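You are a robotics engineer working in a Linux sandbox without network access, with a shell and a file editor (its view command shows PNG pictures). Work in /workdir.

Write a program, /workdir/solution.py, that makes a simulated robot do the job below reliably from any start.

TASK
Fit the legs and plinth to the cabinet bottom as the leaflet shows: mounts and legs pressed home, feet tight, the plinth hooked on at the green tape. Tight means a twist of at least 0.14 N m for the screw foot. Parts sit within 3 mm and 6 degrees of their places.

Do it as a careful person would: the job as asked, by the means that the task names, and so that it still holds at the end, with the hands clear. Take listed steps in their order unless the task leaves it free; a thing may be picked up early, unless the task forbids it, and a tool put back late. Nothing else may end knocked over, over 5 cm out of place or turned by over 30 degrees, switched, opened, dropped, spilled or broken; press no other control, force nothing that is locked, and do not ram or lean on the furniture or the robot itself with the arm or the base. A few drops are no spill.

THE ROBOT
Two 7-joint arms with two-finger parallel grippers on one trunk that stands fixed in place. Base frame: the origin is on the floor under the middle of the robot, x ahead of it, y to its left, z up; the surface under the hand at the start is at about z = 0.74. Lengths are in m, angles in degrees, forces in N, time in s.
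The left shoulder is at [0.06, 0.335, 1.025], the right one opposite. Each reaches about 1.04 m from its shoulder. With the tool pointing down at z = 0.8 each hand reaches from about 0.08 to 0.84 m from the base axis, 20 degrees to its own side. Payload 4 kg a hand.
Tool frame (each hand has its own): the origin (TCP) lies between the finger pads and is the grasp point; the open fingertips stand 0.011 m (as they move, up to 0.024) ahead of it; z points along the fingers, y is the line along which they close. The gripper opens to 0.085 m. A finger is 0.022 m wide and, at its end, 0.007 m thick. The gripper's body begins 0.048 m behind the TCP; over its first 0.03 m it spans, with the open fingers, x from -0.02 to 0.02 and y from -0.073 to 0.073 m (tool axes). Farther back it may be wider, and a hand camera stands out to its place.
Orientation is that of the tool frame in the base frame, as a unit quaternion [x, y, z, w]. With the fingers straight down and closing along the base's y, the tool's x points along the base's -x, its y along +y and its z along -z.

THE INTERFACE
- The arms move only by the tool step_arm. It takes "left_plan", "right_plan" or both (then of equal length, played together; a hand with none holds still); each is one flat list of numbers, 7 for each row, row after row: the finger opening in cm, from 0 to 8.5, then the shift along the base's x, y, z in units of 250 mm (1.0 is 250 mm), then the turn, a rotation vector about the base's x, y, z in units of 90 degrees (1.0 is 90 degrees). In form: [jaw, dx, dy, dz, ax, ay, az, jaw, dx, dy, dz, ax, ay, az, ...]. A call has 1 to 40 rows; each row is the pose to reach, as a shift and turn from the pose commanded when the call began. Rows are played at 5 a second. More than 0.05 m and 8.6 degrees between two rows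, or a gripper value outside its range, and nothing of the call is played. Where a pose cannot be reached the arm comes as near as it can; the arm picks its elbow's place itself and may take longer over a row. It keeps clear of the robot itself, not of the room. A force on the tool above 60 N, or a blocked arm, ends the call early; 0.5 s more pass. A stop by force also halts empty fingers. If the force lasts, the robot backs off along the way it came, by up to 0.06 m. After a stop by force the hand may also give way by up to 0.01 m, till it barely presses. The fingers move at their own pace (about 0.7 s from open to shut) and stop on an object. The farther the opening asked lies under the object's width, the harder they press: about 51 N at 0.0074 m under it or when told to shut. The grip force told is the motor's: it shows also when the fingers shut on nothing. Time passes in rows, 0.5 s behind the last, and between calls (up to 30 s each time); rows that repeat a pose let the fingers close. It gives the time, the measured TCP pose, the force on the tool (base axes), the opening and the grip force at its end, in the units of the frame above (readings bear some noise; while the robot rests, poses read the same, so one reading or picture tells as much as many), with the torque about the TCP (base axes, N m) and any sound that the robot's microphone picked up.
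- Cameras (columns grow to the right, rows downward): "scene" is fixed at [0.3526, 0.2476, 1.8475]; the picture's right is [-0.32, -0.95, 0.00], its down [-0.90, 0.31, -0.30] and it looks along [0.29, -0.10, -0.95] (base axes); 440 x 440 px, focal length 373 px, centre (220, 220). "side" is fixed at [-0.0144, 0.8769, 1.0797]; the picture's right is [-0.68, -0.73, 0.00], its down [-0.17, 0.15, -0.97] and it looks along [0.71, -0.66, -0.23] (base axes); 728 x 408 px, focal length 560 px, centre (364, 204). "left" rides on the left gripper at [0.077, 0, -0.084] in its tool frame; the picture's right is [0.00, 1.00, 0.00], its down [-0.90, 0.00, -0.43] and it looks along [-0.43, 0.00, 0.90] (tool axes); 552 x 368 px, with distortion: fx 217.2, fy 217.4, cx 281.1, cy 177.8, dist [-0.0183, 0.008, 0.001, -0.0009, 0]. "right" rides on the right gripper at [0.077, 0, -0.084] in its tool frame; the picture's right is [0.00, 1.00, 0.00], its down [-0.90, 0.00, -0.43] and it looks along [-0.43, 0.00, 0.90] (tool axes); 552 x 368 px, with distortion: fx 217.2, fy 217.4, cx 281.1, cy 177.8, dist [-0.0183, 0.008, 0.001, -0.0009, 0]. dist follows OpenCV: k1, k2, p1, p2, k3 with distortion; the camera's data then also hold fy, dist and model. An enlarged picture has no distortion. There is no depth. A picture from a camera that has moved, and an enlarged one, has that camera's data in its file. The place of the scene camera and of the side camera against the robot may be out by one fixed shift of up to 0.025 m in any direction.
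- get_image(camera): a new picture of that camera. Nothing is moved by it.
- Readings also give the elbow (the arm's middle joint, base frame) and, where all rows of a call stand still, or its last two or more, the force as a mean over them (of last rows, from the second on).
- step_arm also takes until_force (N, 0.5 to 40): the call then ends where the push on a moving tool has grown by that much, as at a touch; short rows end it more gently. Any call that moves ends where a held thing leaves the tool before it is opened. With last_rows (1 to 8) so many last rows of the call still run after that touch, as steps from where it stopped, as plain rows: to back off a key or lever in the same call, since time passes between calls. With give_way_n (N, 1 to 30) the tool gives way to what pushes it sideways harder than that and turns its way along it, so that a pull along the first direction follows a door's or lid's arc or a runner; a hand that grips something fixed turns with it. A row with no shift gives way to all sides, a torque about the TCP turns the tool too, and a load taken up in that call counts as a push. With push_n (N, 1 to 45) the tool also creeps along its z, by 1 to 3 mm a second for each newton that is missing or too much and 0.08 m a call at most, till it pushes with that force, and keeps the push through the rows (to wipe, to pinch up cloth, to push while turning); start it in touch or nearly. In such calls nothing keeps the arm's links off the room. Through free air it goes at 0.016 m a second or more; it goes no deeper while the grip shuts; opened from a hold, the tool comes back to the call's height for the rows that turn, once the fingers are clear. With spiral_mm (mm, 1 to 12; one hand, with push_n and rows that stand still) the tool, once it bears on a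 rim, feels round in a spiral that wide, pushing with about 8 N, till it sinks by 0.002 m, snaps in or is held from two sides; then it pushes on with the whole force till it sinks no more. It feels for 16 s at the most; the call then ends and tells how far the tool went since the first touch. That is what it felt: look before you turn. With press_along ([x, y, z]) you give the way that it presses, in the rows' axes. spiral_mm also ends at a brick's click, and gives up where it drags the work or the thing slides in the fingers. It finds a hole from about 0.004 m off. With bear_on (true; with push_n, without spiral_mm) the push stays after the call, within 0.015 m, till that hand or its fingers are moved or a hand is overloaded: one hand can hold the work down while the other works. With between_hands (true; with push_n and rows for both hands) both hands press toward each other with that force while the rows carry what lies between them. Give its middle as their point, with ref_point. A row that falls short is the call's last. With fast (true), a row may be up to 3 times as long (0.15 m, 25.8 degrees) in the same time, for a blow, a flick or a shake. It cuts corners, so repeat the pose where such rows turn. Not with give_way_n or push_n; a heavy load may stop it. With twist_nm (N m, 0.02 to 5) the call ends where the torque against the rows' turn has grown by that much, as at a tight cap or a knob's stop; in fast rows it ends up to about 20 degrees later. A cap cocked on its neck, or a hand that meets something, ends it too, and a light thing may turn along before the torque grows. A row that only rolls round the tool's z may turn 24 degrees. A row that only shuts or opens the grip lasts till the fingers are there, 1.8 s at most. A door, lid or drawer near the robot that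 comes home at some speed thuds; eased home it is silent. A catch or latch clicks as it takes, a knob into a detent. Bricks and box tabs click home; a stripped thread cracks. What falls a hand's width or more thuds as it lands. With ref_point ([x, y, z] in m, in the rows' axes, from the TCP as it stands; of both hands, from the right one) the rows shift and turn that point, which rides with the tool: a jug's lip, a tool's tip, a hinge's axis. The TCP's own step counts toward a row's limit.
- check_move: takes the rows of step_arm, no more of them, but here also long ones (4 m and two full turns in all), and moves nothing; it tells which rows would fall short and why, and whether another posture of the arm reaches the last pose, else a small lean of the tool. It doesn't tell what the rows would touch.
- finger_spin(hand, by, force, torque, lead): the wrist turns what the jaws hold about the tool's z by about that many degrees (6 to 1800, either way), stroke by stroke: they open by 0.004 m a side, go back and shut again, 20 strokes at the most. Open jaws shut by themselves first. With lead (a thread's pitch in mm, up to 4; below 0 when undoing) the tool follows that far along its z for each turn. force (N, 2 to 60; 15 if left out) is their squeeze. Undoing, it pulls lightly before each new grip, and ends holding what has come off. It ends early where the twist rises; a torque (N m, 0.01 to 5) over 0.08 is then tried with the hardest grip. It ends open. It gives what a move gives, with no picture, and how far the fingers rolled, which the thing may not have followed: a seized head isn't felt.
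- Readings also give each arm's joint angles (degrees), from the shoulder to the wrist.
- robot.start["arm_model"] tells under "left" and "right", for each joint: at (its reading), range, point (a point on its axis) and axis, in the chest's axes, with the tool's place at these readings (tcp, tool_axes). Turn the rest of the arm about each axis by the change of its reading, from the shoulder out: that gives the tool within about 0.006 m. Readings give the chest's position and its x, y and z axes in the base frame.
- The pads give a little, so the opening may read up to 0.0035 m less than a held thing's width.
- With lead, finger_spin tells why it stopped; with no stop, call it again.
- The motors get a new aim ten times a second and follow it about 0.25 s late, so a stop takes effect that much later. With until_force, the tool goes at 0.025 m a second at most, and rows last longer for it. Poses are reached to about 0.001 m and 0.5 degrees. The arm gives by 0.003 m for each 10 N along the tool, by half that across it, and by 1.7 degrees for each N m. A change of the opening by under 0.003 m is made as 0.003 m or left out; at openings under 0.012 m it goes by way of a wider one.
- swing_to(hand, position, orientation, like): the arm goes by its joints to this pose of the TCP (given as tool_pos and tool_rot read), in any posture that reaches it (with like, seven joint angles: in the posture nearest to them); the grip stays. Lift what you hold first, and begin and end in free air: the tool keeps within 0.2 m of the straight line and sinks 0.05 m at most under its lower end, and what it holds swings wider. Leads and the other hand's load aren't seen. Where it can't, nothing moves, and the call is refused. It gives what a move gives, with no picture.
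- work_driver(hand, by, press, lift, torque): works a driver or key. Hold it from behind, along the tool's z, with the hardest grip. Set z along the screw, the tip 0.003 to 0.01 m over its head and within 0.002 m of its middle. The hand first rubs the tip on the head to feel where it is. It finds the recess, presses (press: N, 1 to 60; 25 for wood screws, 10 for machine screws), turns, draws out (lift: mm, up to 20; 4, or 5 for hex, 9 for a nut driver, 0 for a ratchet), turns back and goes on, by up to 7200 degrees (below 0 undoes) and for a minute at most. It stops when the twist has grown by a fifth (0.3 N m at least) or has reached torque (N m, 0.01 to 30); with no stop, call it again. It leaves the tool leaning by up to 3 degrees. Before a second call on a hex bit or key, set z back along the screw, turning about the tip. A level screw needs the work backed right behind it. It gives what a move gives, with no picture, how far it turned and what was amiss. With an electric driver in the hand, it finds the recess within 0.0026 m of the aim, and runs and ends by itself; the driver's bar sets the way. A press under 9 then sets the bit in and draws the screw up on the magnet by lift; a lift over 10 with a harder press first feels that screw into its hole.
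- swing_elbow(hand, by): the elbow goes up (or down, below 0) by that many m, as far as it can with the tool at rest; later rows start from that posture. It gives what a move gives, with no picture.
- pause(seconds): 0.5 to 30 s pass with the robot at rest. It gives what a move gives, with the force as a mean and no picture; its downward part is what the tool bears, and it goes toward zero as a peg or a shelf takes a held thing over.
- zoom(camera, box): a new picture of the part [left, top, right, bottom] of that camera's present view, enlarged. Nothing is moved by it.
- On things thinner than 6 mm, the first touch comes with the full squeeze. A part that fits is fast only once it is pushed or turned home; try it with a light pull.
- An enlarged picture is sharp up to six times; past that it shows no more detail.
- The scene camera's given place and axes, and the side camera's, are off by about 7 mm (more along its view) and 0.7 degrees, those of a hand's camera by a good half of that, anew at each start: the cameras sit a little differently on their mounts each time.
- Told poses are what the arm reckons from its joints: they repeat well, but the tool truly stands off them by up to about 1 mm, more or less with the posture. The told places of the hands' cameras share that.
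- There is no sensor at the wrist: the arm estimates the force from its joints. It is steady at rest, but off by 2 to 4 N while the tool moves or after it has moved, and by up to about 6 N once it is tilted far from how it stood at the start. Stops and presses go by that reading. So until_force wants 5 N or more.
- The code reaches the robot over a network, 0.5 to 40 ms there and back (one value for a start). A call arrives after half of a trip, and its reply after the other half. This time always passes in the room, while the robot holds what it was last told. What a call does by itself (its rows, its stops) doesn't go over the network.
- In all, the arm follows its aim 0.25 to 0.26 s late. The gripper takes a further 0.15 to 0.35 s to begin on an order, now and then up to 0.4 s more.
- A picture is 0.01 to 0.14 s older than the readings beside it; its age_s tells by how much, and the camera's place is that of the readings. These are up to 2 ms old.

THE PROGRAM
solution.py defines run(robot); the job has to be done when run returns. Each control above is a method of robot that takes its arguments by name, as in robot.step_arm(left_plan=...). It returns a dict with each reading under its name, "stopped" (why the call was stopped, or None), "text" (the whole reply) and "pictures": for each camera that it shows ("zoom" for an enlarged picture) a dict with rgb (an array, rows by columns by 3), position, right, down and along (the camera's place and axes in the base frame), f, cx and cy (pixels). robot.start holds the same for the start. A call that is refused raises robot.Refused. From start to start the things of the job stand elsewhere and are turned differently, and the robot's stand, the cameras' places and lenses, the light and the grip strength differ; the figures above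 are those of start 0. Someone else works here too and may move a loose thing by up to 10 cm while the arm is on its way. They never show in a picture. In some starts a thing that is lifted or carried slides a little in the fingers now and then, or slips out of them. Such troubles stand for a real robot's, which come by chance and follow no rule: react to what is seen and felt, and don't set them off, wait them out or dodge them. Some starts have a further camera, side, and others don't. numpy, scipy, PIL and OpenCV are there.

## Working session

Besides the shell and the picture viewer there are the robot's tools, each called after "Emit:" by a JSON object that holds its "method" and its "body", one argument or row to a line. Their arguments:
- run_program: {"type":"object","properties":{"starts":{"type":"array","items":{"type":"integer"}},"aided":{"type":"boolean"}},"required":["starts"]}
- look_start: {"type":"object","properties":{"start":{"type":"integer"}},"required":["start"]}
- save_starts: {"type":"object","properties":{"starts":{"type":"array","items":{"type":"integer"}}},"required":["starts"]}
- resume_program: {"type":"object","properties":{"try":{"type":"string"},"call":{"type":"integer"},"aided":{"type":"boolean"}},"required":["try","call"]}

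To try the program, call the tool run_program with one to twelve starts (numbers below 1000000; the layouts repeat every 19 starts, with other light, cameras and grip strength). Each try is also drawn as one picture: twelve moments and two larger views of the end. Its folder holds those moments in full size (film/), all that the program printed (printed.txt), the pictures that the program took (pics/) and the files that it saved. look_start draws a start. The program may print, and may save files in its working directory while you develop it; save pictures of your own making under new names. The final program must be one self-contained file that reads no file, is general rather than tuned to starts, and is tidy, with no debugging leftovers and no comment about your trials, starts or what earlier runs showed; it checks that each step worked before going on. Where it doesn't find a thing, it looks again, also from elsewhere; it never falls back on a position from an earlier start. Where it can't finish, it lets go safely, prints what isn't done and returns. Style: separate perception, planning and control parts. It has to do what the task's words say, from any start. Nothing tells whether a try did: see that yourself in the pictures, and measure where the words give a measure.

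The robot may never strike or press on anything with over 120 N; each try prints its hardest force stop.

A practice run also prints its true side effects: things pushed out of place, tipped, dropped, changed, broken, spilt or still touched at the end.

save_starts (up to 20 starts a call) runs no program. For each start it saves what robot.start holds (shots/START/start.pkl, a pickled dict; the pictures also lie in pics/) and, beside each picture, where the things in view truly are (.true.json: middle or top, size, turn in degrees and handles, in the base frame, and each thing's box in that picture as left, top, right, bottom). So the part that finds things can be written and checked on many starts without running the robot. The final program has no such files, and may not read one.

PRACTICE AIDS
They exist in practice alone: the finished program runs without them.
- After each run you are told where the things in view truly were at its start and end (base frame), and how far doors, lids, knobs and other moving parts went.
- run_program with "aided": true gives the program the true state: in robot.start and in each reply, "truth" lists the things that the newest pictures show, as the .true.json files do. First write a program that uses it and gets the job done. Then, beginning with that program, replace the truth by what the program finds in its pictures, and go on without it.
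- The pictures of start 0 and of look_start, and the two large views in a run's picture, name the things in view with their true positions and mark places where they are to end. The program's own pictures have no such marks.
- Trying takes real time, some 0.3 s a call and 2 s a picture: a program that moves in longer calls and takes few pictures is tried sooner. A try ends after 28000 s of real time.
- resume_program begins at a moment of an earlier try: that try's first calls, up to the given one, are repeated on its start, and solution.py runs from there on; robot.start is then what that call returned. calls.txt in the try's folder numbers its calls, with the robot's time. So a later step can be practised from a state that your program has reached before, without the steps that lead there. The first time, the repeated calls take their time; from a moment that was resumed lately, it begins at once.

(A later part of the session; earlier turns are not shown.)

```bash
cd /workdir && cat src/45_planner.py
```

```text
DOWN = turn(Y, 180)
JAW_PLAYS = (0.016, 0.008)
STANDOFF = 0.07
GREATEST_LEAN = 76
REGRASP_COST = 1.5
STROKE_STEP = 7.5


def leaning(azimuth, lean, roll=0):
    """Tool rotation that leans off straight down toward an azimuth; with no roll the camera is on top."""
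    return turn(UP, azimuth) @ turn(Y, -lean) @ turn(UP, 180 + roll) @ DOWN


def backed(tool, distance):
    return tool @ frame(-distance * UP)


def clearance(tools, spheres, solids):
    """For each tool pose, the least gap (at most 0.05) between spheres riding on it and the solids."""
    least = np.full(len(tools), 0.05)
    if not len(tools):
        return least
    centres, radii = apply(tools, spheres[:, :3]), spheres[:, 3]
    low, high = centres.min(axis=0) - radii[:, None] - 0.05, centres.max(axis=0) + radii[:, None] + 0.05
    for solid, pose in solids:
        corners = apply(pose, solid.vertices)
        near = np.all((high > corners.min(axis=0)) & (low < corners.max(axis=0)), axis=1)
        if near.any():
            gaps = solid.distance((centres[:, near] - pose[:3, 3]) @ pose[:3, :3]) - radii[near]
            least = np.minimum(least, gaps.min(axis=1))
    return least


def skin_spheres(kind, pose=np.eye(4)):
    return np.column_stack([apply(pose, kind.skin), np.zeros(len(kind.skin))])


@functools.lru_cache(maxsize=None)
def grasps(kind):
    """The ways to pinch a part: tool poses in its frame, its width in each, and how poor each hold is."""
    found = []
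    for hold in kind.holds:
        tip, spheres = fingertip(hold.width), hand_spheres(hold.width + min(JAW_PLAYS))
        links = [[x, side * (hold.width / 2 - 0.002), tip - 0.047] for x in (-0.02, -0.01, 0, 0.01, 0.02) for side in (-1, 1)]
        line = np.array([[hold.centre, 0, z] for z in np.arange(hold.heights[0] + 0.0005, hold.heights[1], 0.001)])
        bites = (0.004, 0.008, 0.0115, 0.018) + ((0.0015,) if kind is LEG else ())
        for spin, pitch, station, bite in itertools.product(hold.spins, range(-180, 180, 15), hold.stations, bites):
            rotation = turn(UP, spin) @ turn(Y, pitch) @ DOWN
            tool = frame([hold.centre, 0, station] - (tip - bite) * rotation[:, 2], rotation)
            x, _, z = apply(inverse(tool), line).T
            contact = 0.001 * np.sum(ramp(np.minimum(0.011 - abs(x), np.minimum(tip - z, z - tip + 0.0375)), 0, 0.006))
            eye = apply(tool, CAMERA_IN_TOOL[:3, 3])
            clear = (kind.distance(apply(tool, spheres[:, :3])) - spheres[:, 3]).min() > 0.0025
            if contact > 0.004 and clear and kind.distance(apply(tool, links)).min() > 0:
                cost = 1.5 * max(1 - contact / min(0.025, np.ptp(hold.heights)), 0) + 0.003 * abs(wrapped(2 * spin) % 180)
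                if kind is LEG:
                    cost += 3 * abs(station - kind.middle[2]) + 1.5 * ramp(np.linalg.norm(eye[:2]), 0.07, 0.03)
                found.append((tool, hold.width, cost + 2 * (bite < 0.002)))
    return tuple(np.array(column) for column in zip(*found))


def jaw_play(bench, tools, width):
    """For each pose, how much wider than a part the fingers can open over the table and panel; 0 if not at all."""
    play = np.zeros(len(tools))
    for amount in sorted(JAW_PLAYS):
        spheres = np.vstack([hand_spheres(width + amount), hand_spheres(width)[:2]])
        play[clearance(tools, spheres, bench.surfaces()) > 0.1 * amount] = amount
    return play


def crowding(bench, tools, width, without):
    """Cost of the hand standing at each pose and of leaving it backward; infinite where it would touch."""
    lean = angle_between(tools[:, :3, 2], -UP)
    able = np.nonzero(lean < GREATEST_LEAN)[0]
    play = jaw_play(bench, tools[able], width)
    able, play = able[play > 0], play[play > 0]
    spheres, things = hand_spheres(width + max(JAW_PLAYS)), bench.things(without)
    gaps = np.min([clearance(backed(tools[able], back), spheres, things) for back in (0, 0.025, 0.05)], axis=0)
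    cost = np.full(len(tools), np.inf)
    cost[able] = np.where(gaps > 0.001, 2 * ramp(gaps, 0.014, 0) ** 2 + 0.7 * (play < max(JAW_PLAYS)), np.inf)
    return cost + 0.4 * (lean / 45) ** 2 + 1.5 * ramp(lean, 50, 75)


def reaching(arm, tools, rise, cost):
    """The given costs plus the arm's strain at each pose and above it."""
    able = np.nonzero(np.isfinite(cost))[0]
    total = np.full(len(tools), np.inf)
    if len(able):
        total[able] = cost[able] + np.maximum(arm.strain(tools[able]), arm.strain(shifted(tools[able], rise * UP)))
    return total


def grasp_table(bench, arms, part, pose, rise=0.06, fine=False):
    """For each arm and grasp of a part at a pose: the least cost, and the tool pose that has it."""
    own, widths, poorness = grasps(part.kind)
    spins = frame(rotation=turn(UP, np.arange(0, 360, 5))) if fine and part.kind.round else part.kind.symmetries
    tools = pose @ spins @ own[:, None]
    cost = np.empty(tools.shape[:2])
    for width in np.unique(widths):
        chosen = tools[widths == width]
        cost[widths == width] = crowding(bench, chosen.reshape(-1, 4, 4), width, part).reshape(chosen.shape[:2])
    costs = np.array([reaching(arm, tools.reshape(-1, 4, 4), rise, cost.ravel()).reshape(cost.shape) for arm in arms])
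    return costs.min(axis=2) + poorness / 2, tools[np.arange(len(own)), costs.argmin(axis=2)]


def staging_poses(bench, part):
    """Free places on the panel where a part can be put down, to be taken up anew."""
    kind, poses = part.kind, []
    for (x, y), rest in itertools.product(((-0.07, 0), (0, -0.06), (0, 0.06)), kind.rests):
        if rest[2, 2] < 0.99 and kind is not LEG and part.pose[2, 2] > -0.3:
            continue
        for yaw in [0] if kind.round and abs(rest[2, 2]) > 0.99 else range(0, 360, 45):
            pose = kind.resting(turn(UP, yaw) @ rest, apply(bench.panel, [x, y, 0]))
            if clearance(pose[None], skin_spheres(kind), bench.things(part))[0] > 0.015:
                poses.append(pose)
    return poses if kind is not PLINTH else []


@dataclass
class Move:
    """One hand takes a part at the tool pose pick and brings it to the pose destination."""
    cost: float
    arm: int
    pick: np.ndarray
    width: float
    destination: np.ndarray
    final: bool


def rank_parts(bench, arms, kind, goal):
    """The loose parts of a kind, those that are easiest to bring to the goal first."""
    def effort(part):
        start = grasp_table(bench, arms, part, part.pose)[0]
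        end = grasp_table(bench, arms, part, goal, ENTRY[kind] + 0.03)[0]
        return min((start + end).min(), start.min() + 3 * REGRASP_COST)

    return sorted((part for part in bench.loose if part.kind is kind), key=effort)


def plan_move(bench, arms, part, goal, direct=False):
    """The next move that brings a part toward its goal, by way of up to two places where it is taken anew."""
    start, picks = grasp_table(bench, arms, part, part.pose, fine=True)
    end = grasp_table(bench, arms, part, goal, 0 if direct else ENTRY[part.kind] + 0.03)[0]
    routes = [(start + end, goal)]
    stages = [] if direct or (start + end).min() < 2 * REGRASP_COST else staging_poses(bench, part)
    if stages:
        tables = np.array([grasp_table(bench, arms, part, stage)[0] for stage in stages])
        onward = (tables + end).min(axis=(1, 2))
        between = (tables[:, None] + tables).min(axis=(2, 3))
        onward = np.minimum(onward, (between + REGRASP_COST + onward).min(axis=1))
        routes += [(start + table + REGRASP_COST + rest, stage) for table, rest, stage in zip(tables, onward, stages)]
    costs, destination = min(routes, key=lambda route: route[0].min())
    arm, grasp = np.unravel_index(costs.argmin(), costs.shape)
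    if not np.isfinite(costs.min()):
        raise Trouble(f"there is no way to take the {part.kind.name} to its place")
    return Move(costs.min(), arm, picks[arm, grasp], grasps(part.kind)[1][grasp], destination, destination is goal)


def plan_release(bench, arm, load, goal, rise):
    """(cost, tool pose) with which the hand best brings its load to the goal."""
    tools = goal @ load.kind.symmetries @ inverse(load.grasp)
    costs = reaching(arm, tools, rise, crowding(bench, tools, load.width, None))
    return costs.min(), tools[costs.argmin()]


def camera_on(point, rotations, distance, upward):
    """Tool poses that show a point from a distance, above the picture's middle by the slope upward."""
    cameras = rotations @ CAMERA_IN_TOOL[:3, :3]
    return frame(point - distance * cameras @ unit([0, -upward, 1]), cameras) @ inverse(CAMERA_IN_TOOL)


def plan_looks(bench, arms, point, distance, across=UP * 0):
    """(arm, tool pose) for looks at a point from clearly different sides, the best first.

    Rays are kept steep and, if a direction across is given, square to it.
    """
    rotations = np.array([leaning(azimuth, lean, roll) for azimuth in range(-120, 121, 20)
                          for lean in (0, 15, 30, 45, 60) for roll in (0, 90, 180, 270)])
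    tools = camera_on(point, rotations, distance, 0.15)
    rays = unit(point - apply(tools, CAMERA_IN_TOOL[:3, 3]))
    cost = (angle_between(rays, -UP) / 50) ** 2 + 5 * (rays @ across) ** 2
    cost[clearance(tools, hand_spheres(0.085), bench.things() + bench.surfaces()) < 0.025] = np.inf
    costs = np.array([reaching(arm, tools, 0.02, cost) + 0.5 * abs(point[1] - arm.shoulder[1]) for arm in arms])
    while np.isfinite(costs.min()):
        arm, index = np.unravel_index(costs.argmin(), costs.shape)
        yield arm, tools[index]
        costs[:, angle_between(rays, rays[index]) < 20] = np.inf


def plan_calibration(bench, arm):
    """Tool poses that show the panel's holes from several sides, and one that shows the fingertips against it."""
    target = apply(bench.panel, [-0.05, 0.09 * arm.outward - 0.03, 0])
    rotations = np.array([leaning(heading(target - arm.shoulder), lean, roll * arm.outward)
                          for lean, roll in ((20, 180), (10, -90), (10, 0), (10, 90))])
    tools = camera_on(target, rotations, 0.34, 0.25)
    tools[:, 2, 3] = np.maximum(tools[:, 2, 3], bench.panel[2, 3] + 0.19)
    rotations = np.array([leaning(heading(bench.panel[:3, 0]), lean, roll) for lean in (0, 15) for roll in (0, 180)])
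    near = camera_on(apply(bench.panel, [-0.02, 0.04 * arm.outward, 0]), rotations, 0.24, -0.24)
    return [tool for tool in tools if np.isfinite(arm.strain(tool[None])[0])], near[arm.strain(near).argmin()]


def search_spots(bench, eye):
    """Spots on the table to look at for parts, first those that the plinth hides from an eye."""
    spots = []
    for plinth in (part for part in bench.loose if part.kind is PLINTH):
        away = -np.sign(apply(inverse(plinth.pose), eye)[1])
        spots += list(apply(plinth.pose, [[x, 0.07 * away, 0] for x in (0.06, -0.06)]))
    grid = [[x, y, PANEL.low[2]] for y in (-0.33, -0.55, 0, 0.33, 0.55) for x in (-0.12, 0.12)]
    return spots + list(apply(bench.panel, grid))


def plan_hover(bench, arm, load, tool, target, hole):
    """A pose near above the tool pose from which the camera sees the target points past the fingers and the load."""
    entry = ENTRY[load.kind]
    tools = shifted(tool, [[x, y, entry + z] for x, y, _ in [(0, 0, 0), *circle(0.03, 0, 8), *circle(0.055, 0, 8)]
                           for z in (0.03, 0.055)])
    eye, marks = CAMERA_IN_TOOL[:3, 3], apply(inverse(tools), target)
    rays = eye + np.linspace(0.15, 0.95, 40)[:, None, None, None] * (marks - eye)
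    fingers = hand_spheres(load.width)
    fingers = fingers[fingers[:, 0] < 0.03]
    gaps = np.minimum((np.linalg.norm(rays[..., None, :] - fingers[:, :3], axis=-1) - fingers[:, 3]).min(axis=-1),
                      load.kind.distance(apply(inverse(load.grasp), rays)))
    for solid, pose in bench.things(but_hole=hole):
        gaps = np.minimum(gaps, solid.distance(apply(inverse(pose) @ tools, rays)))
    local = apply(inverse(CAMERA_IN_TOOL), marks)
    shown = (gaps.min(axis=0) > 0.003) & np.all(abs(local[..., :2]) < local[..., 2:] * [1.1, 0.72], axis=-1)
    cost = 6 * (1 - shown.mean(axis=1)) + 5 * np.linalg.norm(tools[:, :3, 3] - tool[:3, 3], axis=1)
    spheres = np.vstack([hand_spheres(load.width), skin_spheres(load.kind, load.grasp)])
    cost += 4 * ramp(clearance(tools, spheres, bench.things() + bench.surfaces()), 0.02, 0.005) ** 2
    return tools[(cost + np.minimum(arm.strain(tools), 20)).argmin()]


def plan_press(bench, arms, hole, top, opening):
    """(arm, tool pose) in which the fingertips rest on a point from above."""
    rotations = np.array([leaning(azimuth, lean, roll) for azimuth in range(-60, 61, 20)
                          for lean in (0, 10, 20, 30, 40) for roll in (0, 180)])
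    corners = -0.006 * np.clip(10 * rotations[:, 2:, 0], -1, 1) * rotations[:, :, 0]
    tools = backed(frame(top + 0.005 * UP - corners, rotations), fingertip(opening) - 0.005)
    gaps = clearance(tools, hand_spheres(opening), bench.things(but_hole=hole))
    cost = np.where(gaps > 0.005, (angle_between(tools[:, :3, 2], -UP) / 30) ** 2, np.inf)
    costs = np.array([reaching(arm, tools, 0.04, cost) for arm in arms])
    if not np.isfinite(costs.min()):
        raise Trouble("the part cannot be reached to press it home")
    arm, index = np.unravel_index(costs.argmin(), costs.shape)
    return arm, tools[index]


def plan_strokes(bench, arms, hole):
    """(arm, tool poses) of clockwise strokes about the upright through the disc of a foot, the best first."""
    plans, centre = [], apply(bench.part_at(FOOT, hole).pose, FOOT.holds[0].stations[0] * UP)
    for (index, arm), lean in itertools.product(enumerate(arms), (0, 12, 24, 36)):
        rotations = np.array([leaning(heading(centre - arm.shoulder) + angle, lean) for angle in np.arange(90, -91, -STROKE_STEP)])
        tools = backed(frame(centre, rotations), 0.008)
        gaps = clearance(tools, hand_spheres(0.075), bench.things(but_hole=hole))
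        costs = reaching(arm, tools, 0.03, np.where(gaps > 0.005, 0.4 * (lean / 45) ** 2, np.inf))
        for rows in (16, 12, 8, 5):
            worst = np.lib.stride_tricks.sliding_window_view(costs, rows + 1).max(axis=1)
            plans.append((worst.min() + 16 / rows, index, tools[worst.argmin():worst.argmin() + rows + 1]))
    return [plan[1:] for plan in sorted(plans, key=lambda plan: plan[0]) if np.isfinite(plan[0])]


def along(waypoints, step, angle=8):
    """Poses along the straight ways between waypoints, no farther apart than a step and an angle."""
    poses = []
    for start, end in zip(waypoints, waypoints[1:]):
        count = np.max(np.divide(offset(start, end), (step, angle)))
        if count > 1e-6 or end is waypoints[-1]:
            poses.extend(blend(start, end, np.linspace(0, 1, int(count) + 2)[1:]))
    return np.array(poses)


def plan_paths(bench, arm, joints, start, end, spheres):
    """Lists of waypoints from one tool pose to another that keep the spheres clear, the lowest first."""
    solids = bench.things() + bench.surfaces()
    ends = np.array([start, end])
    end_gaps = clearance(ends, spheres, solids) - 0.003
    fractions = np.linspace(0, 1, 7)
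    courses = [blend(start, end, fractions)]
    for posture in arm.ranked_postures(end, joints)[:1]:
        rotations = arm.forward(joints + fractions[1:-1, None] * (posture - joints))[0][:, :3, :3]
        courses.append(frame(courses[0][:, :3, 3], [start[:3, :3], *rotations, end[:3, :3]]))
        if abs(posture[6] - joints[6]) > 150:
            courses.reverse()
    top = max(start[2, 3], end[2, 3])
    detours = sorted(itertools.product((0, top, *(top + np.array([0.03, 0.07, 0.12, 0.2]))), (0, 0.1, 0.2)),
                     key=lambda way: max(way[0], top - 0.01) + way[1])
    for widest, (height, pull) in itertools.product((0.025, 0.008), detours):
        for course in courses:
            middle = shifted(course, np.outer(np.maximum(height - course[:, 2, 3], 0), UP)
                             - np.outer(pull * np.sin(np.pi * fractions), X))
            poses = along([start, *middle, end], 0.015, 5)
            away = poses[:, None, :3, 3] - ends[:, :3, 3]
            margin = np.minimum(widest, (end_gaps + 6 * widest * np.linalg.norm(away[..., :2], axis=2)).min(axis=1))
            beyond = poses[np.linalg.norm(away[:, 0], axis=1) > 0.05]
            if np.all(clearance(poses, spheres, solids) >= margin) and np.isfinite(arm.strain(beyond)).all():
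                yield [*middle, end]


def plan_aloft(arm, pose):
    """A pose turned like the given one, high over the near table edge, where the arm can change its posture."""
    y = np.clip(pose[1, 3] * arm.outward, 0.1, 0.6) * arm.outward
    poses = frame([[x, y, z] for x in (0.4, 0.48, 0.56) for z in (1.06, 1.12)], pose[:3, :3])
    return poses[arm.strain(poses).argmin()]
```

```bash
cd /workdir && cat src/70_job.py
```

```text
# ======================================================================================
# Job
# ======================================================================================

STEPS = ((MOUNT, (1, 3, 0, 2)), (LEG, (1, 3, 0, 2)), (CLIP, (1, 0)), (FOOT, (1, 3, 0, 2)), (PLINTH, (0,)))
HOLE_NAMES = ("near hole at the tape", "far hole at the tape", "near hole away from the tape", "far hole away from the tape")
ATTEMPTS = 6
TIGHT = 0.27


class Workplace:
    """The hands, the cameras and what they know; finding, taking and putting down parts."""

    def __init__(self, robot):
        readings = dict(robot.start)
        self.hands = [Hand(robot, name, readings) for name in ("left", "right")]
        self.arms = [hand.arm for hand in self.hands]
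        self.scene = Camera(robot, "scene")
        self.bench, self.overlooked = None, 0

    def use(self, index):
        """One hand, once the other is out of its way."""
        self.hands[1 - index].park(self.bench)
        return self.hands[index]

    def park(self):
        for hand in self.hands:
            hand.park(self.bench)

    def calibrate(self):
        """Find the panel, and correct all three cameras on its holes."""
        self.park()
        view = self.scene.overview()
        panel = find_panel(view, TABLE_HEIGHT - PANEL.low[2])
        self.scene.balance = self.scene.balance * white_balance([view], panel)
        self.bench = Bench(panel)
        self.bench.survey(self.scene.overview())
        panel = blend(self.calibrate_hand(0), self.calibrate_hand(1), [0.5])[0]
        self.park()
        view = self.scene.overview()
        if offset(find_panel(view, self.bench.panel[2, 3]), self.bench.panel)[0] > 0.002:
            raise Trouble("the panel moved while the cameras were calibrated")
        self.scene.correction = calibrate([view], panel, (0.02, 0.5), (0.0002, 0.05))[0]
        self.bench = Bench(panel)

    def calibrate_hand(self, index):
        """Correct one hand's camera on the holes and its own fingertips; returns the panel's pose as it sees it."""
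        hand, bench, views = self.use(index), self.bench, []
        camera, (tools, near) = hand.camera, plan_calibration(bench, hand.arm)
        hand.open_to(WIDE_OPEN)
        for tool in tools:
            with contextlib.suppress(Trouble):
                hand.travel(bench, tool)
                views.append(hand.view(apply(bench.panel, HOLES), 0.045))
        camera.correction, panel = calibrate(views, bench.panel, (0.004, 0.5), (0.02, 2))
        camera.balance = camera.balance * white_balance(views, panel)
        hand.travel(bench, near)
        tips = fingertip_landmarks(hand.view(apply(hand.pose, np.vstack(pad_pieces(hand.width))), 0.012), hand.width)
        camera.correction, panel = calibrate(views, panel, (0.004, 0.5), (0.02, 2), tips)
        return panel

    def survey(self, wanted=None):
        """Look over the table; the hands search for what the scene camera does not show."""
        self.park()
        bench = self.bench
        bench.survey(self.scene.overview())
        lacking = wanted is not None and not any(part.kind is wanted for part in bench.loose)
        if lacking or bench.missing(*KINDS) > self.overlooked:
            for spot in search_spots(bench, camera_pose(self.scene.first)[:3, 3]):
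                if not bench.missing(MOUNT, LEG, CLIP, FOOT):
                    break
                for hand in itertools.islice(self.looks(spot, 0.3), 1):
                    view = hand.view(spot + circle(0.16, 0))
                    hide_parts(view, bench.parts())
                    bench.gather(view)
            self.overlooked = bench.missing(*KINDS)

    def looks(self, point, distance, across=0 * UP):
        """Bring a hand's camera to one place after another from which it sees a point, and yield that hand."""
        for index, tool in itertools.islice(plan_looks(self.bench, self.arms, point, distance, across), 5):
            hand = self.use(index)
            hand.open_to(WIDE_OPEN)
            try:
                hand.travel(self.bench, tool)
            except Trouble:
                continue
            yield hand

    def locate(self, hand, part):
        """Measure a loose part anew from where the hand is."""
        view = hand.view(part.vertices, 0.025)
        hide_others(view, self.bench.parts(without=part), part, 0)
        found = refind(view, part, self.bench.panel)
        if found is None:
            self.bench.loose.remove(part)
            raise Trouble(f"the {part.kind.name} is not where it was")
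        part.studied &= np.linalg.norm(found.middle - part.middle) < 0.015
        part.pose = found.pose

    def study(self, part):
        """Look closely at the plinth's ends, or at a leg to turn its pose so that z points to the threaded end."""
        if part.kind is PLINTH:
            for hand in itertools.islice(self.looks(apply(part.pose, BOARD.high[2] * UP), 0.3), 1):
                self.locate(hand, part)
        elif part.kind is LEG:
            part.pose = self.read_leg(part)
        part.studied = True

    def read_leg(self, leg):
        for hand in self.looks(leg.middle, 0.2, leg.pose[:3, 2]):
            self.locate(hand, leg)
            ways, clarity = (leg.pose, reversed_leg(leg.pose)), []
            for pose in ways:
                view = hand.view(apply(pose, circle(0.016, LEG.solids[0].top - THREAD_LENGTH)), 0.012)
                hide_parts(view, [part for part in self.bench.parts(without=leg) if screens(part, view, leg)])
                clarity.append(seam_clarity(view, pose))
            if max(clarity) > max(4.5, 2 * min(clarity)):
                return ways[np.argmax(clarity)]
        raise Trouble("the leg's threaded end is not made out")

    def fetch(self, part, goal):
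        """Get a part into a hand in a grasp that suits its goal, putting it down in between if need be."""
        for _ in range(7):
            if not part.studied:
                self.study(part)
            move = plan_move(self.bench, self.arms, part, goal)
            hand = self.approach(move)
            if self.take(hand, part, move):
                if move.final:
                    return hand
                part = self.put_down(hand, move.destination)
        raise Trouble(f"no grasp of the {part.kind.name} suits its place")

    def approach(self, move):
        """Bring the open hand of a move near to where it is to grip."""
        hand = self.use(move.arm)
        hand.open_to(move.width + jaw_play(self.bench, move.pick[None], move.width)[0])
        hand.travel(self.bench, backed(move.pick, STANDOFF), [move.pick])
        return hand

    def take(self, hand, part, move):
        """Look at a part from close by, grip and lift it; False if it lies so that the move must be planned anew."""
        believed = part.pose
        self.locate(hand, part)
        pick = part.pose @ inverse(believed) @ move.pick
        cost = reaching(hand.arm, pick[None], 0.04, crowding(self.bench, pick[None], move.width, part))[0]
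        if not part.studied or cost > move.cost + 1 and not np.all(np.less(offset(pick, move.pick), (0.001, 1))):
            return False
        self.grip(hand, part, pick, move.width)
        hand.move(shifted(hand.pose, 0.04 * UP), step=0.012)
        return True

    def grip(self, hand, part, pick, width):
        hand.close_in(pick)
        hand.grip(width)
        self.bench.loose.remove(part)
        hand.load = Load(part.kind, inverse(hand.pose) @ part.pose, width, part.pose)

    def check_load(self, hand):
        """See how the part sits in the fingers, as it may have slid."""
        load = hand.load
        view = hand.view(hand.held.vertices)
        hide_others(view, self.bench.parts(), hand.held, 0.001)
        grasp = find_held(view, load.kind, load.grasp)
        if grasp is not None:
            load.grasp = grasp

    def sight(self, hand, hole):
        """Correct the panel's place on a close view of one hole or what stands in it; False if that is not seen."""
        view = hand.view(self.bench.station(hole), 0.025)
        hide_parts(view, [hand.held] if hand.load else [])
        return self.bench.sight(view, hole)

    def find_panel_again(self):
        self.park()
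        self.bench.panel = find_panel(self.scene.overview(), self.bench.panel[2, 3], [self.bench.panel])

    def inspect(self, kind, hole):
        """See how a part sits that should be on the panel; if it is not there, it counts as lost."""
        bench = self.bench
        aim = apply(bench.seat(kind, hole), SLOT if kind is CLIP else kind.vertices[:, 2].max() * UP)
        for hand in itertools.islice(self.looks(aim, 0.27), 3):
            self.sight(hand, hole)
            target = Part(kind, bench.seat(kind, hole))
            view = hand.view(target.vertices, 0.035)
            others = [bench.part_at(*place) for place in bench.fitted if place != (kind, hole)]
            hide_others(view, bench.loose + [part for part in others if kind is not CLIP or part.kind is not MOUNT], target, 0.001)
            pose = find_seated(view, kind, target.pose)
            if pose is not None:
                return bench.record(kind, hole, pose)
        del bench.fitted[kind, hole]
        raise Trouble(f"the {kind.name} is not on its place")

    def let_go(self, hand):
        width = hand.load.width
        hand.open_to(width + max(jaw_play(self.bench, hand.pose[None], width)[0], min(JAW_PLAYS)))
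        hand.move(backed(hand.pose, STANDOFF), step=0.012)

    def put_down(self, hand, destination):
        """Set the load down until it is felt to bear; returns it as a loose part."""
        load = hand.load
        tool = plan_release(self.bench, hand.arm, load, destination, 0.04)[1]
        destination = tool @ load.grasp
        hand.travel(self.bench, shifted(tool, 0.04 * UP), [tool])
        self.check_load(hand)
        tool = destination @ inverse(load.grasp)
        hand.move(shifted(tool, 0.03 * UP), shifted(tool, 0.01 * UP), step=0.012)
        hand.feel(shifted(tool, -0.003 * UP), 6, 0.0015)
        self.bench.loose.append(Part(load.kind, destination, studied=True))
        self.let_go(hand)
        return self.bench.loose[-1]

    def recover(self):
        """After a trouble: put down what is held and draw back."""
        for hand in self.hands:
            with contextlib.suppress(Trouble):
                if hand.holds():
                    self.set_aside(hand)
            with contextlib.suppress(Trouble):
                if hand.holds():
                    hand.feel(shifted(hand.pose, -0.19 * UP), 6)
            if not hand.is_at(hand.home):
                with contextlib.suppress(Trouble):
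                    hand.open_to(max(hand.jaw, hand.width + min(JAW_PLAYS)))
                    hand.feel(backed(hand.pose, 0.05), 15)

    def set_aside(self, hand):
        load = hand.load
        places = staging_poses(self.bench, Part(load.kind, load.origin)) + [load.origin]
        costs = [plan_release(self.bench, hand.arm, load, place, 0.04)[0] for place in places]
        if np.isfinite(min(costs)):
            self.put_down(hand, places[np.argmin(costs)])


class Assembly(Workplace):
    """The steps of the leaflet."""

    def fit(self, kind, hole, attempt):
        """Bring one part to its hole and make it fast; a further attempt goes on from where the last one got."""
        if (kind, hole) in self.bench.fitted:
            self.find_panel_again()
            self.inspect(kind, hole)
        elif self.put_on(kind, hole, attempt):
            return
        {MOUNT: self.press_home, LEG: self.press_home, CLIP: self.set_right, FOOT: self.screw_tight,
         PLINTH: self.set_right}[kind](kind, hole)

    def put_on(self, kind, hole, attempt):
        """Fetch a part and leave it in its place; returns whether it was heard to snap home there."""
        bench = self.bench
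        self.survey(kind)
        parts = rank_parts(bench, self.arms, kind, bench.seat(kind, hole))
        if not parts:
            raise Trouble(f"no {kind.name} is found")
        hand = self.fetch(parts[attempt // 2 % len(parts)], bench.seat(kind, hole))
        try:
            self.hook_on(hand, hole) if kind is PLINTH else self.enter(hand, hole)
            if kind in (MOUNT, LEG) and not hand.snapped:
                hand.press()
        except Trouble:
            if not hand.holds():
                bench.record(kind, hole)
            raise
        bench.record(kind, hole, shifted(bench.seat(kind, hole), (kind is FOOT) * THREAD_TURNS * THREAD_PITCH * UP))
        snapped = hand.snapped and kind in (MOUNT, LEG)
        self.let_go(hand)
        return snapped

    def line_up(self, hand, hole):
        """Look at the load and at its place from close by; returns the tool pose that would seat it."""
        bench, load = self.bench, hand.load
        entry = ENTRY[load.kind] * UP
        for again in (True, False):
            cost, tool = plan_release(bench, hand.arm, load, bench.seat(load.kind, hole), entry[2] + 0.01)
            if not np.isfinite(cost):
                raise Trouble(f"the {load.kind.name} cannot be fitted as it is held")
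            seat = inverse(bench.panel) @ tool @ load.grasp
            hand.travel(bench, plan_hover(bench, hand.arm, load, tool, bench.station(hole), hole), [shifted(tool, entry), tool])
            self.check_load(hand)
            if self.sight(hand, hole) or not again:
                return bench.panel @ seat @ inverse(load.grasp)
            self.find_panel_again()

    def enter(self, hand, hole):
        """Feel the load into its hole, or onto its leg, as far as it goes with a light push."""
        kind = hand.load.kind
        for radius in (3, 5, 5):
            tool = self.line_up(hand, hole)
            above, mouth = (shifted(tool, (ENTRY[kind] + height) * UP) for height in (0.025, 0.005))
            hand.move(above, mouth, step=0.012)
            height, goal = np.inf, tool[2, 3] + ENTERED[kind]
            while hand.pose[2, 3] < height - 0.003:
                height = hand.pose[2, 3]
                hand.feel(shifted(hand.pose, (goal - 0.005 - height) * UP), 7, 0.003)
                if hand.pose[2, 3] > goal and not hand.snapped:
                    hand.seek(radius)
                if hand.pose[2, 3] < goal or hand.snapped:
                    return
            hand.move(shifted(hand.pose, (above[2, 3] - hand.pose[2, 3]) * UP), step=0.008)
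        raise Trouble(f"the {kind.name} does not go on")

    def hook_on(self, hand, hole):
        """Lower the plinth's tongues into the clips' slots."""
        for _ in range(2):
            tool = self.line_up(hand, hole)
            outward, mouth = -self.bench.panel[:3, 1], shifted(tool, (ENTRY[PLINTH] + 0.008) * UP)
            hand.move(shifted(mouth, 0.012 * outward + 0.02 * UP), shifted(mouth, 0.012 * outward), step=0.012)
            for shift in (0, 0.0015, -0.0015, 0.003, -0.003):
                hand.feel(shifted(mouth, shift * outward), 8, 0.003)
                hand.feel(shifted(tool, shift * outward - 0.004 * UP), 8, 0.002)
                if hand.pose[2, 3] < tool[2, 3] + ENTERED[PLINTH]:
                    return
                hand.move(shifted(mouth, shift * outward), step=0.008)
            hand.move(shifted(mouth, 0.03 * outward), step=0.008)
        raise Trouble("the plinth's tongues do not find the slots")

    def press_home(self, kind, hole):
        """Press on top of a mount or leg with the fingertips, until it snaps or is felt to be down."""
        opening, top = {MOUNT: 0.031, LEG: 0.012}[kind], kind.vertices[:, 2].max()
        index, tool = plan_press(self.bench, self.arms, hole, apply(self.bench.seat(kind, hole), top * UP), opening)
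        hand = self.use(index)
        hand.open_to(opening)
        hand.travel(self.bench, shifted(tool, 0.04 * UP), [tool])
        if hand.feel(shifted(tool, -0.006 * UP), 7, 0.003) > 0.001:
            hand.press()
        height = hand.pose[2, 3] - tool[2, 3]
        hand.move(shifted(tool, 0.05 * UP), step=0.012)
        if not hand.snapped and not -0.004 < height < 0.0015:
            raise Trouble(f"the {kind.name} does not go home")
        self.bench.record(kind, hole)

    def set_right(self, kind, hole):
        """See that a clip's slot faces outward, or that the plinth stands in its place; if not, correct it."""
        bench = self.bench
        for _ in range(6):
            self.inspect(kind, hole)
            part, seat = bench.part_at(kind, hole), bench.seat(kind, hole)
            distance, angle = offset(part.pose, seat)
            if angle < 3.5 and (kind is CLIP or distance < 0.002):
                return
            goal = blend(part.pose, seat, [40 / max(angle, 40)])[0]
            with bench.loosened(kind, hole) as part:
                move = plan_move(bench, self.arms, part, goal, direct=True)
                hand = self.approach(move)
                self.grip(hand, part, move.pick, move.width)
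                hand.feel(shifted(goal @ inverse(hand.load.grasp), 0.0005 * UP), 12, 0.001)
                self.let_go(hand)
        raise Trouble(f"the {kind.name} does not stay in its place")

    def screw_tight(self, kind, hole):
        """Turn a foot clockwise, stroke by stroke, until the twist stops it twice at the same angle."""
        bench, width = self.bench, kind.holds[0].width
        for index, tools in plan_strokes(bench, self.arms, hole)[:4]:
            hand = self.use(index)
            hand.open_to(width + max(JAW_PLAYS))
            with contextlib.suppress(Trouble):
                hand.travel(bench, backed(tools[0], STANDOFF), tools[::3])
                break
        else:
            raise Trouble("the foot cannot be reached to turn it")
        tools = inverse(bench.part_at(kind, hole).pose) @ tools
        self.sight(hand, hole)
        foot, panel, stops = bench.part_at(kind, hole).pose, bench.panel, 0
        left = (foot[2, 3] - bench.seat(kind, hole)[2, 3]) / THREAD_PITCH * 360
        hand.close_in(foot @ tools[0])
        for _ in range(60):
            hand.grip(width)
            angle, stopped = hand.twist(foot @ tools, TIGHT, left)
            foot, left = shifted(foot, -angle / 360 * THREAD_PITCH * UP), left - angle
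            hand.open_to(width + max(JAW_PLAYS))
            stops = 0 if not stopped else stops + 1 if angle < 10 else 1
            if stops == 2 or not stopped and left < -30:
                break
            hand.move(*(foot @ tools[int(np.clip(angle / STROKE_STEP - 0.5, 0, len(tools) - 1))::-1]))
        hand.move(backed(hand.pose, STANDOFF), step=0.012)
        if stops < 2:
            self.find_panel_again()
            if offset(bench.panel, panel)[1] < 5:
                raise Trouble("the foot does not get tight")
        bench.record(kind, hole)

    def persist(self, step):
        """Try a step again, after a fresh look, as long as there is hope."""
        for attempt in range(ATTEMPTS):
            try:
                return step(attempt)
            except Trouble as trouble:
                print(f"Trouble: {trouble}.")
                self.recover()
        raise Trouble("it does not work out")

    def work(self):
        todo = [(kind, hole) for kind, holes in STEPS for hole in holes]
        try:
            self.persist(lambda attempt: self.calibrate())
            while todo:
                self.persist(functools.partial(self.fit, *todo[0]))
                todo.pop(0)
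        except Trouble:
            print("Not done: " + "; ".join(kind.name if kind is PLINTH else f"{kind.name} at the {HOLE_NAMES[hole]}"
                                           for kind, hole in todo))
        with contextlib.suppress(Trouble):
            self.park()


def run(robot):
    Assembly(robot).work()
```

```bash
cd /workdir && cat exp/ik.py && cat exp/trace.py && cat t_common.py t_plan.py dev.py ed.py dbg.sh lg.sh build.py && nproc && free -g
```

```text
import pickle
def run(robot):
    job=Assembly(robot); job.park(); rng=np.random.default_rng(int(abs(robot.start['left_tool_pos'][0])*1e4)); data=[]; texts=[]
    for hand in job.hands:
        arm=hand.arm
        for n in range(11):
            while True:
                end=frame([rng.uniform(.45,.72),arm.outward*rng.uniform(-.1,.6),rng.uniform(1.0,1.05)],leaning(rng.uniform(-180,180),rng.choice([0,15,30,45]),rng.choice([0,180])))
                poses=along([hand.pose,end],0.035)
                if arm.strain(end[None])[0]<1 and np.isfinite(arm.strain(poses)).all(): break
            chk=hand._call('check_move',**hand._plan(poses))['text']; rec=dict(hand=hand.name,poses=poses,check=chk,steps=[(0,hand.joints,hand.pose)])
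            for first in range(0,len(poses),8):
                rows=poses[first:first+8]; r=hand.play(rows); rec['steps'].append((first+len(rows),hand.joints,hand.pose))
                if not hand.is_at(rows[-1]):
                    p0=hand.pose; r2=hand.play([hand.pose]*2); p1=hand.pose
                    c=hand._call('check_move',**hand._plan(np.array([hand.pose])))['text']
                    rec['fail']=(r['text'],r2['text'],c,offset(p0,p1)); 
                    try: hand.swing(hand.home,arm.ranked_postures(hand.home,np.zeros(7))[0])
                    except Trouble as t: print(t)
                    break
            data.append(rec)
        hand.park()
    pickle.dump(data,open('ik.pkl','wb'))
# ---------------- development tracing ----------------
import pickle, time, traceback, os
np.set_printoptions(precision=1,suppress=True,linewidth=220)
_print=print
def print(*a): TR.log('!!',*a); _print(f'[{TR.calls}]',*a)
class TR:
    job=None; robot=None; n=0; calls=0; truth=[]; last=None; depth=0; clock=0
    @staticmethod
    def log(*a):
        with open('log.txt','a') as f: _print(f'[{TR.calls:4d} {TR.clock:6.1f}]',*a,file=f)
class Spy:
    def __init__(s,robot): s._r=robot; s.start=robot.start; s.Refused=robot.Refused
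    def __getattr__(s,name):
        f=getattr(s._r,name)
        def g(**k):
            TR.calls+=1
            r=f(**k); TR.clock=r.get('clock',TR.clock)
            if r.get('truth') and name=='zoom': TR.truth=r['truth']
            if name=='step_arm' and 'truth' in r and r['truth']: TR.truth=r['truth']
            if name=='zoom': TR.last=r['pictures']['zoom']
            if name=='check_move':
                if 'fall short' in r['text']: TR.log('   check:',r['text'][:170].replace('\n',' '))
                return r
            h=k.get('hand') or ('left' if 'left_plan' in k else 'right')
            heard=[l for l in r['text'].split('\n') if l.startswith('heard') or 'went since' in l]
            opts={a:b for a,b in k.items() if 'plan' not in a and a not in('press_along','position','orientation','like')}
            if name!='zoom' and (r['stopped'] or heard or name!='step_arm' or 'push_n' in k ):
                TR.log('  ',name[:5],h[0],opts,np.array(r[h+'_tool_pos'])*1e3,'F',r[h+'_wrist_force'],'M',r[h+'_ft_torque'],'w',r[h+'_width'],'|',(r['stopped'] or '')[8:130],'|',' '.join(heard))
            return r
        return g
NAMES={'mount':'leg mount','leg':'cabinet leg','foot':'screw foot','clip':'plinth clip','plinth':'plinth board'}
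def versus(kind,pose):
    T=[t for t in TR.truth if t['name']==NAMES[kind.name]]
    if not T: return ''
    c=apply(pose,kind.middle+{CLIP:[0.0098,0,0],PLINTH:[0,0.005,0]}.get(kind,[0,0,0]))
    t=min(T,key=lambda t:np.linalg.norm(np.array(t['centre'])-c))
    ax=pose[:3,2]; yaw=heading(pose[:3,0]) if kind is CLIP else heading(pose[:3,0])-90 if kind is PLINTH else heading(ax)
    return f"err {(c-t['centre'])*1e3} tilt {angle_between(ax,UP):.1f}/{t.get('tilt')} yaw {yaw:.1f}/{t.get('yaw')}"
def shot(tag,view,shapes):
    im=np.clip(view.colours,0,255).astype(np.uint8).copy(); im[view.hidden>0,1]=np.maximum(im[view.hidden>0,1],80)
    for (pieces,pose),col in zip(shapes,itertools.chain([(255,255,0),(255,0,0)] if len(shapes)==2 else [],itertools.repeat((255,0,0)))):
        if pose is None: continue
        for p in np.clip(view.project(apply(pose,outline(view,pieces,pose,200)[0])),-9,9999): cv2.circle(im,(int(round(p[0])),int(round(p[1]))),0,col,-1)
    cv2.imwrite(f'v{TR.calls:04d}_{tag}.jpg',im[...,::-1],[cv2.IMWRITE_JPEG_QUALITY,92])
def keep(tag,view,**k):
    d=dict(k,rgb=np.clip(view.colours,0,255).astype(np.uint8),hidden=np.packbits(view.hidden>0),pose=view.pose,told=view.told,focal=view.focal,centre=view.centre,truth=TR.truth)
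    pickle.dump(d,open(f'k{TR.calls:04d}_{tag}.pkl','wb'))
def wrap(owner,name,after=None,before=None):
    f=owner[name] if isinstance(owner,dict) else getattr(owner,name)
    def g(*a,**k):
        c=before(*a,**k) if before else None
        r=f(*a,**k)
        if after: after(r,c,*a,**k)
        return r
    if isinstance(owner,dict): owner[name]=g
    else: setattr(owner,name,g)
G=globals()
def a_refind(r,c,view,part,panel):
    TR.log(' refind',part.kind.name,None if r is None else f'sup {r.support:.2f} moved {(r.middle-part.middle)*1e3} '+versus(part.kind,r.pose))
    shot('refind',view,[(part.kind.pieces,part.pose),(part.kind.pieces,r and r.pose)]); keep('refind',view,kind=part.kind.name,believed=part.pose,panel=panel)
wrap(G,'refind',a_refind)
def a_held(r,c,view,kind,grasp):
    tool=view.told@inverse(CAMERA_IN_TOOL)
    TR.log(' held',kind.name,None if r is None else f'shift {(apply(r,kind.middle)-apply(grasp,kind.middle))*1e3} turn {rotation_vector(r[:3,:3]@grasp[:3,:3].T)} '+versus(kind,tool@r),'| before',versus(kind,tool@grasp))
    shot('held',view,[(kind.pieces,tool@grasp),(kind.pieces,None if r is None else tool@r)]); keep('held',view,kind=kind.name,believed=grasp)
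wrap(G,'find_held',a_held)
def a_sight(r,c,b,view,hole):
    TR.log(' sight',hole,r,(b.panel[:3,3]-c[:3,3])*1e3,panel_err(b.panel))
    pieces=[apply(b.fitted[k,hole],p) for k in (MOUNT,LEG,FOOT) if (k,hole) in b.fitted for p in k.pieces] or [HOLES[hole]+circle(HOLE_RADIUS,0)]
    shot('sight',view,[(pieces,c),(pieces,b.panel if r else None)]); keep('sight',view,pieces=pieces,believed=c,hole=hole)
wrap(Bench,'sight',a_sight,lambda b,view,hole:b.panel)
def panel_err(P):
    T=[t for t in TR.truth if 'panel' in t['name']]
    return f"panel err {(P[:3,3]-[0,0,0.009]-T[0]['centre'])*1e3} yaw {heading(P[:3,0]):.2f}/{T[0]['yaw']+90}" if T else f'panel {P[:3,3]*1e3} {heading(P[:3,0]):.2f}'
def a_survey(r,c,b,view):
    TR.log('survey',panel_err(b.panel),'loose',' '.join(p.kind.name[0] for p in b.loose),'missing',[b.missing(k) for k in KINDS],'signs',len(b.signs),'rack',b.rack is not None)
    view.hidden[:]=0
    shot('survey',view,[(p.kind.pieces,p.pose) for p in b.parts()]+[([s.vertices],np.eye(4)) for s in b.signs]+[([PANEL_TOP],b.panel)]*3)
wrap(Bench,'survey',a_survey,lambda b,view:keep('survey',view,state=bstate(b)) if len(b.fitted)%3==0 else None)
def a_gather(r,c,b,view):
    if view.width<700: TR.log(' search',[p.kind.name+' '+versus(p.kind,p.pose) for p in b.loose[c:]]); shot('search',view,[(p.kind.pieces,p.pose) for p in b.loose[c:]]+[([PANEL_TOP],None)]*3)
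wrap(Bench,'gather',a_gather,lambda b,view:(view.width<700 and keep('search',view,state=bstate(b),table=b.table.corners),len(b.loose))[1])
wrap(G,'seam_clarity',lambda r,c,view,pose:(TR.log(f' seam {r:.1f}',versus(LEG,pose)),shot('seam',view,[(LEG.pieces,pose)])))
wrap(G,'plan_move',lambda m,c,b,arms,part,goal,**k:TR.log(' plan',part.kind.name,part.middle*1e3,'LR'[m.arm],f'cost {m.cost:.1f} lean {angle_between(m.pick[:3,2],-UP):.0f} w {m.width} final {m.final} cpu {time.process_time()-c:.1f}'),lambda *a,**k:time.process_time())
wrap(G,'calibrate',lambda r,c,views,panel,*a:TR.log(' calib',len(views),r[0][:3,3]*1e3,rotation_vector(r[0][:3,:3])*10,len(a[2]) if len(a)>2 else '',panel_err(r[1])))
wrap(Hand,'twist',lambda r,c,h,s,t,left:(r[1] or left<130) and TR.log(f'   twisted {r[0]:.1f} of {left:.0f}',r[1]))
def a_seated(r,c,view,kind,seat):
    TR.log(' seated',kind.name,None if r is None else f'off {(r[:3,3]-seat[:3,3])*1e3} turn {rotation_vector(r[:3,:3]@seat[:3,:3].T)[2]:.1f} '+versus(kind,r))
    shot('seated',view,[(kind.pieces,seat),(kind.pieces,r)]); keep('seated',view,kind=kind.name,believed=seat)
wrap(G,'find_seated',a_seated)
def bstate(b): return dict(panel=b.panel,fitted={(k.name,h):v for (k,h),v in b.fitted.items()},loose=[(p.kind.name,p.pose) for p in b.loose],rack=b.rack,stand=b.stand,signs=[(s.corners,s.top) for s in b.signs])
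def state(job):
    return dict(bstate(job.bench),cams=[(c.first|{'rgb':np.zeros(np.shape(c.first['rgb'])[:2]+(0,))},c.correction,c.balance) for c in (job.hands[0].camera,job.hands[1].camera,job.scene)],calls=TR.calls,overlooked=job.overlooked)
def b_fit(job,kind,hole,attempt):
    TR.log(f'=== {kind.name} {hole} attempt {attempt}'); pickle.dump(state(job),open(f'state{TR.calls:04d}.pkl','wb'))
wrap(Assembly,'fit',before=b_fit)
RESUME=None; STOP_AFTER=None
def run(robot):
    global STEPS
    spy=Spy(robot); K={k.name:k for k in KINDS}
    if STOP_AFTER is not None: STEPS=STEPS[:STOP_AFTER]
    if RESUME:
        import base64
        s=pickle.loads(base64.b64decode(RESUME)); TR.calls=s['calls']
        spy.start=dict(robot.start,pictures={n:c[0] for n,c in zip(('left','right','scene'),s['cams'])})
    job=TR.job=Assembly(spy)
    if RESUME:
        for c,(_,c.correction,c.balance) in zip((job.hands[0].camera,job.hands[1].camera,job.scene),s['cams']): pass
        b=job.bench=Bench(s['panel']); b.fitted={(K[k],h):v for (k,h),v in s['fitted'].items()}; b.loose=[Part(K[k],p) for k,p in s['loose']]
        b.rack,b.stand,b.signs,job.overlooked=s['rack'],s['stand'],[Block(c,.74,t) for c,t in s['signs']],s['overlooked']
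        job.calibrate=lambda:None
        for h in job.hands: h.jaw=min(h.width,0.085)
        STEPS=[(k,[h for h in hs if (k,h) not in b.fitted]) for k,hs in STEPS]
    try: job.work()
    except Exception: print(traceback.format_exc())
    TR.log('END')
    if TR.truth and job.bench:
        job.scene.picture(job.scene.size/2,1); T=[t for t in TR.truth if 'panel' in t['name']][0]
        P=frame([*T['centre'][:2],.758],turn(UP,T['yaw']+90))
        for (k,h) in job.bench.fitted: TR.log('FINAL',k.name,h,versus(k,P@frame(HOLES[h])@SEATS[k]))
from lib import *
from dev import *
from montage import montage
import time,sys,os
np.set_printoptions(precision=2,suppress=True,linewidth=200)
K={k.name:k for k in KINDS}
def draw(v,pieces,pose,im=None,col=(255,0,0),count=200):
    if im is None: im=np.clip(v.colours,0,255).astype(np.uint8).copy(); im[v.hidden>0,1]=np.maximum(im[v.hidden>0,1],70)
    for p in np.clip(v.project(apply(pose,outline(v,pieces,pose,count)[0])),-9,9999): cv2.circle(im,(int(round(p[0])),int(round(p[1]))),0,col,-1)
    return im
def kview(f):
    d=pickle.load(open(f,'rb')); v=View.__new__(View)
    v.colours=d['rgb'].astype(np.float32); v.height,v.width=v.colours.shape[:2]
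    v.hidden=np.unpackbits(d['hidden'])[:v.height*v.width].reshape(v.height,v.width).copy()
    v.pose,v.told,v.focal,v.centre=d['pose'],d['told'],d['focal'],d['centre']
    return v,d
def bench_of(s):
    b=Bench(s['panel']); b.fitted={(K[k],h):v for (k,h),v in s['fitted'].items()}; b.loose=[Part(K[k],p) for k,p in s['loose']]
    b.rack,b.stand,b.signs=s['rack'],s['stand'],[Block(c,.74,t) for c,t in s['signs']]
    return b
from t_common import *
import time,sys
KIND={'leg mount':MOUNT,'cabinet leg':LEG,'screw foot':FOOT,'plinth clip':CLIP,'plinth board':PLINTH}
def true_part(t):
    k=KIND[t['name']]; c=np.array(t['centre'])
    if k is PLINTH:
        R=turn(UP,t['yaw']+90); return Part(k,frame(c+R@[0,-0.005,-0.0625],R),1,True)
    R=turn(UP,t['yaw'])@turn(Y,t['tilt'])
    if k is CLIP: c=c-0.01*R[:,0]
    return Part(k,frame(c-R@k.middle,R),1,True)
def true_bench(T):
    pt=[t for t in T if 'panel' in t['name']][0]
    b=Bench(frame([*pt['centre'][:2],.758],turn(UP,pt['yaw']+90)))
    b.loose=[true_part(t) for t in T if t['name'] in KIND]
    return b
def arms_of(s):
    st=start(s); chest=frame(st['chest position'],np.array(st['chest axes']).T)
    return [ArmModel(st['arm_model'][h],chest) for h in('left','right')]
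if __name__=='__main__':
  for k in KINDS: t=time.time(); print(k.name,len(grasps(k)[0]),'%.1f'%(time.time()-t))
  for s in map(int,sys.argv[1:]):
    b=true_bench(truth(s)); arms=arms_of(s); out=[]; t0=time.time()
    b.signs=[Block(apply(b.panel,[[0.18,-.2,0],[0.18,.2,0],[.4,.2,0],[.4,-.2,0]])[:,:2],.74,1.05)]
    for kind,holes in ((MOUNT,(1,3,0,2)),(LEG,(1,3,0,2)),(CLIP,(1,0)),(FOOT,(1,3,0,2)),(PLINTH,(0,))):
        for hole in holes:
            c=[p for p in b.loose if p.kind is kind]
            if not c: out.append('none'); b.record(kind,hole); continue
            p=c[0]; txt=kind.name[0]+str(hole)+':'
            try:
                for _ in range(4):
                    m=plan_move(b,arms,p,b.seat(kind,hole))
                    txt+='%s%.1f/%.0f'%('LR'[m.arm],m.cost,angle_between(m.pick[:3,2],-UP))
                    if m.final: break
                    p.pose=m.destination; txt+='>'
            except Trouble as e: txt+='!!'
            b.loose.remove(p); b.record(kind,hole)
            if kind is FOOT:
                P=plan_strokes(b,arms,hole); txt+='(%s%d,%.0f)'%('LR'[P[0][0]],len(P[0][1])-1,angle_between(P[0][1][0][:3,2],-UP)) if P else '(!!)'
            out.append(txt)
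    print(s,' '.join(out),'%.0fs'%(time.time()-t0),flush=True)
import json,glob,pickle,numpy as np,cv2
from PIL import Image
def loadpic(f):
    f=f.replace('.png','').replace('.json','')
    d=json.load(open(f+'.json')); d={k:(np.array(v) if isinstance(v,list) else v) for k,v in d.items()}
    d['rgb']=np.array(Image.open(f+'.png').convert('RGB')); return d
def truth(s):
    T={}
    for f in glob.glob(f'/workdir/shots/{s}/pics/*.true.json'):
        for t in json.load(open(f))['things']: T[(t['name'],tuple(t['centre']))]=t
    return list(T.values())
def start(s): return pickle.load(open(f'/workdir/shots/{s}/start.pkl','rb'))
def onplane(p,u,v,z):
    d=p['along']+p['right']*(u-p['cx'])/p['f']+p['down']*(v-p['cy'])/p['f']
    return p['position']+d*(z-p['position'][2])/d[2]
import glob
def sub(a,b,n=1):
    fs=[f for f in glob.glob('/workdir/src/*.py') if a in open(f).read()]
    assert len(fs)==1 or (n==0 and fs),(fs,a)
    for f in fs:
        t=open(f).read(); assert n==0 or t.count(a)==1,(t.count(a),a); open(f,'w').write(t.replace(a,b))
def between(a,b,new):
    fs=[f for f in glob.glob('/workdir/src/*.py') if a in open(f).read()]; assert len(fs)==1,(fs,a)
    t=open(fs[0]).read(); assert t.count(a)==1,a; i=t.index(a); j=t.index(b,i+1) if b else len(t)
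    open(fs[0],'w').write(t[:i]+new+t[j:])
#!/bin/bash
# usage: dbg.sh [stop_after|-] [state.pkl]
cd /workdir; : > exp/_opt.py
[ -n "$1" ] && [ "$1" != "-" ] && echo "STOP_AFTER=$1" >> exp/_opt.py
[ -n "$2" ] && python3 -c "import base64,sys;print('RESUME=%r'%base64.b64encode(open('$2','rb').read()).decode())" >> exp/_opt.py
[ -f exp/_extra.py ] && cat exp/_extra.py >> exp/_opt.py
python3 build.py exp/trace.py exp/_opt.py
#!/bin/bash
# lg.sh run from to : compact log between call numbers
awk -v a=${2:-0} -v b=${3:-99999} '{n=substr($0,2,4)+0; if(n>=a&&n<=b) print}' /workdir/runs/$1/log.txt | sed -e 's/the commanded pose is now the measured one//; s/(left hand)//; s/(right hand)//; s/step_ //; s/ hand would fall short: row [0-9, ]*//; s/(1 is at the shoulder)//; s/  */ /g' | cut -c1-${W:-210}
import sys,glob
parts=[open(f).read().strip('\n') for f in sorted(glob.glob('/workdir/src/*.py'))]
text='\n\n\n'.join(parts)+'\n'
open('/workdir/lib.py','w').write(text)
for f in sys.argv[1:]: text+='\n\n'+open(f).read()
open('/workdir/solution.py','w').write(text)
compile(text,'solution.py','exec'); print(len(text.splitlines()),'lines')
2
               total        used        free      shared  buff/cache   available
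Mem:               3           0           3           0           0           3
Swap:              0           0           0
```

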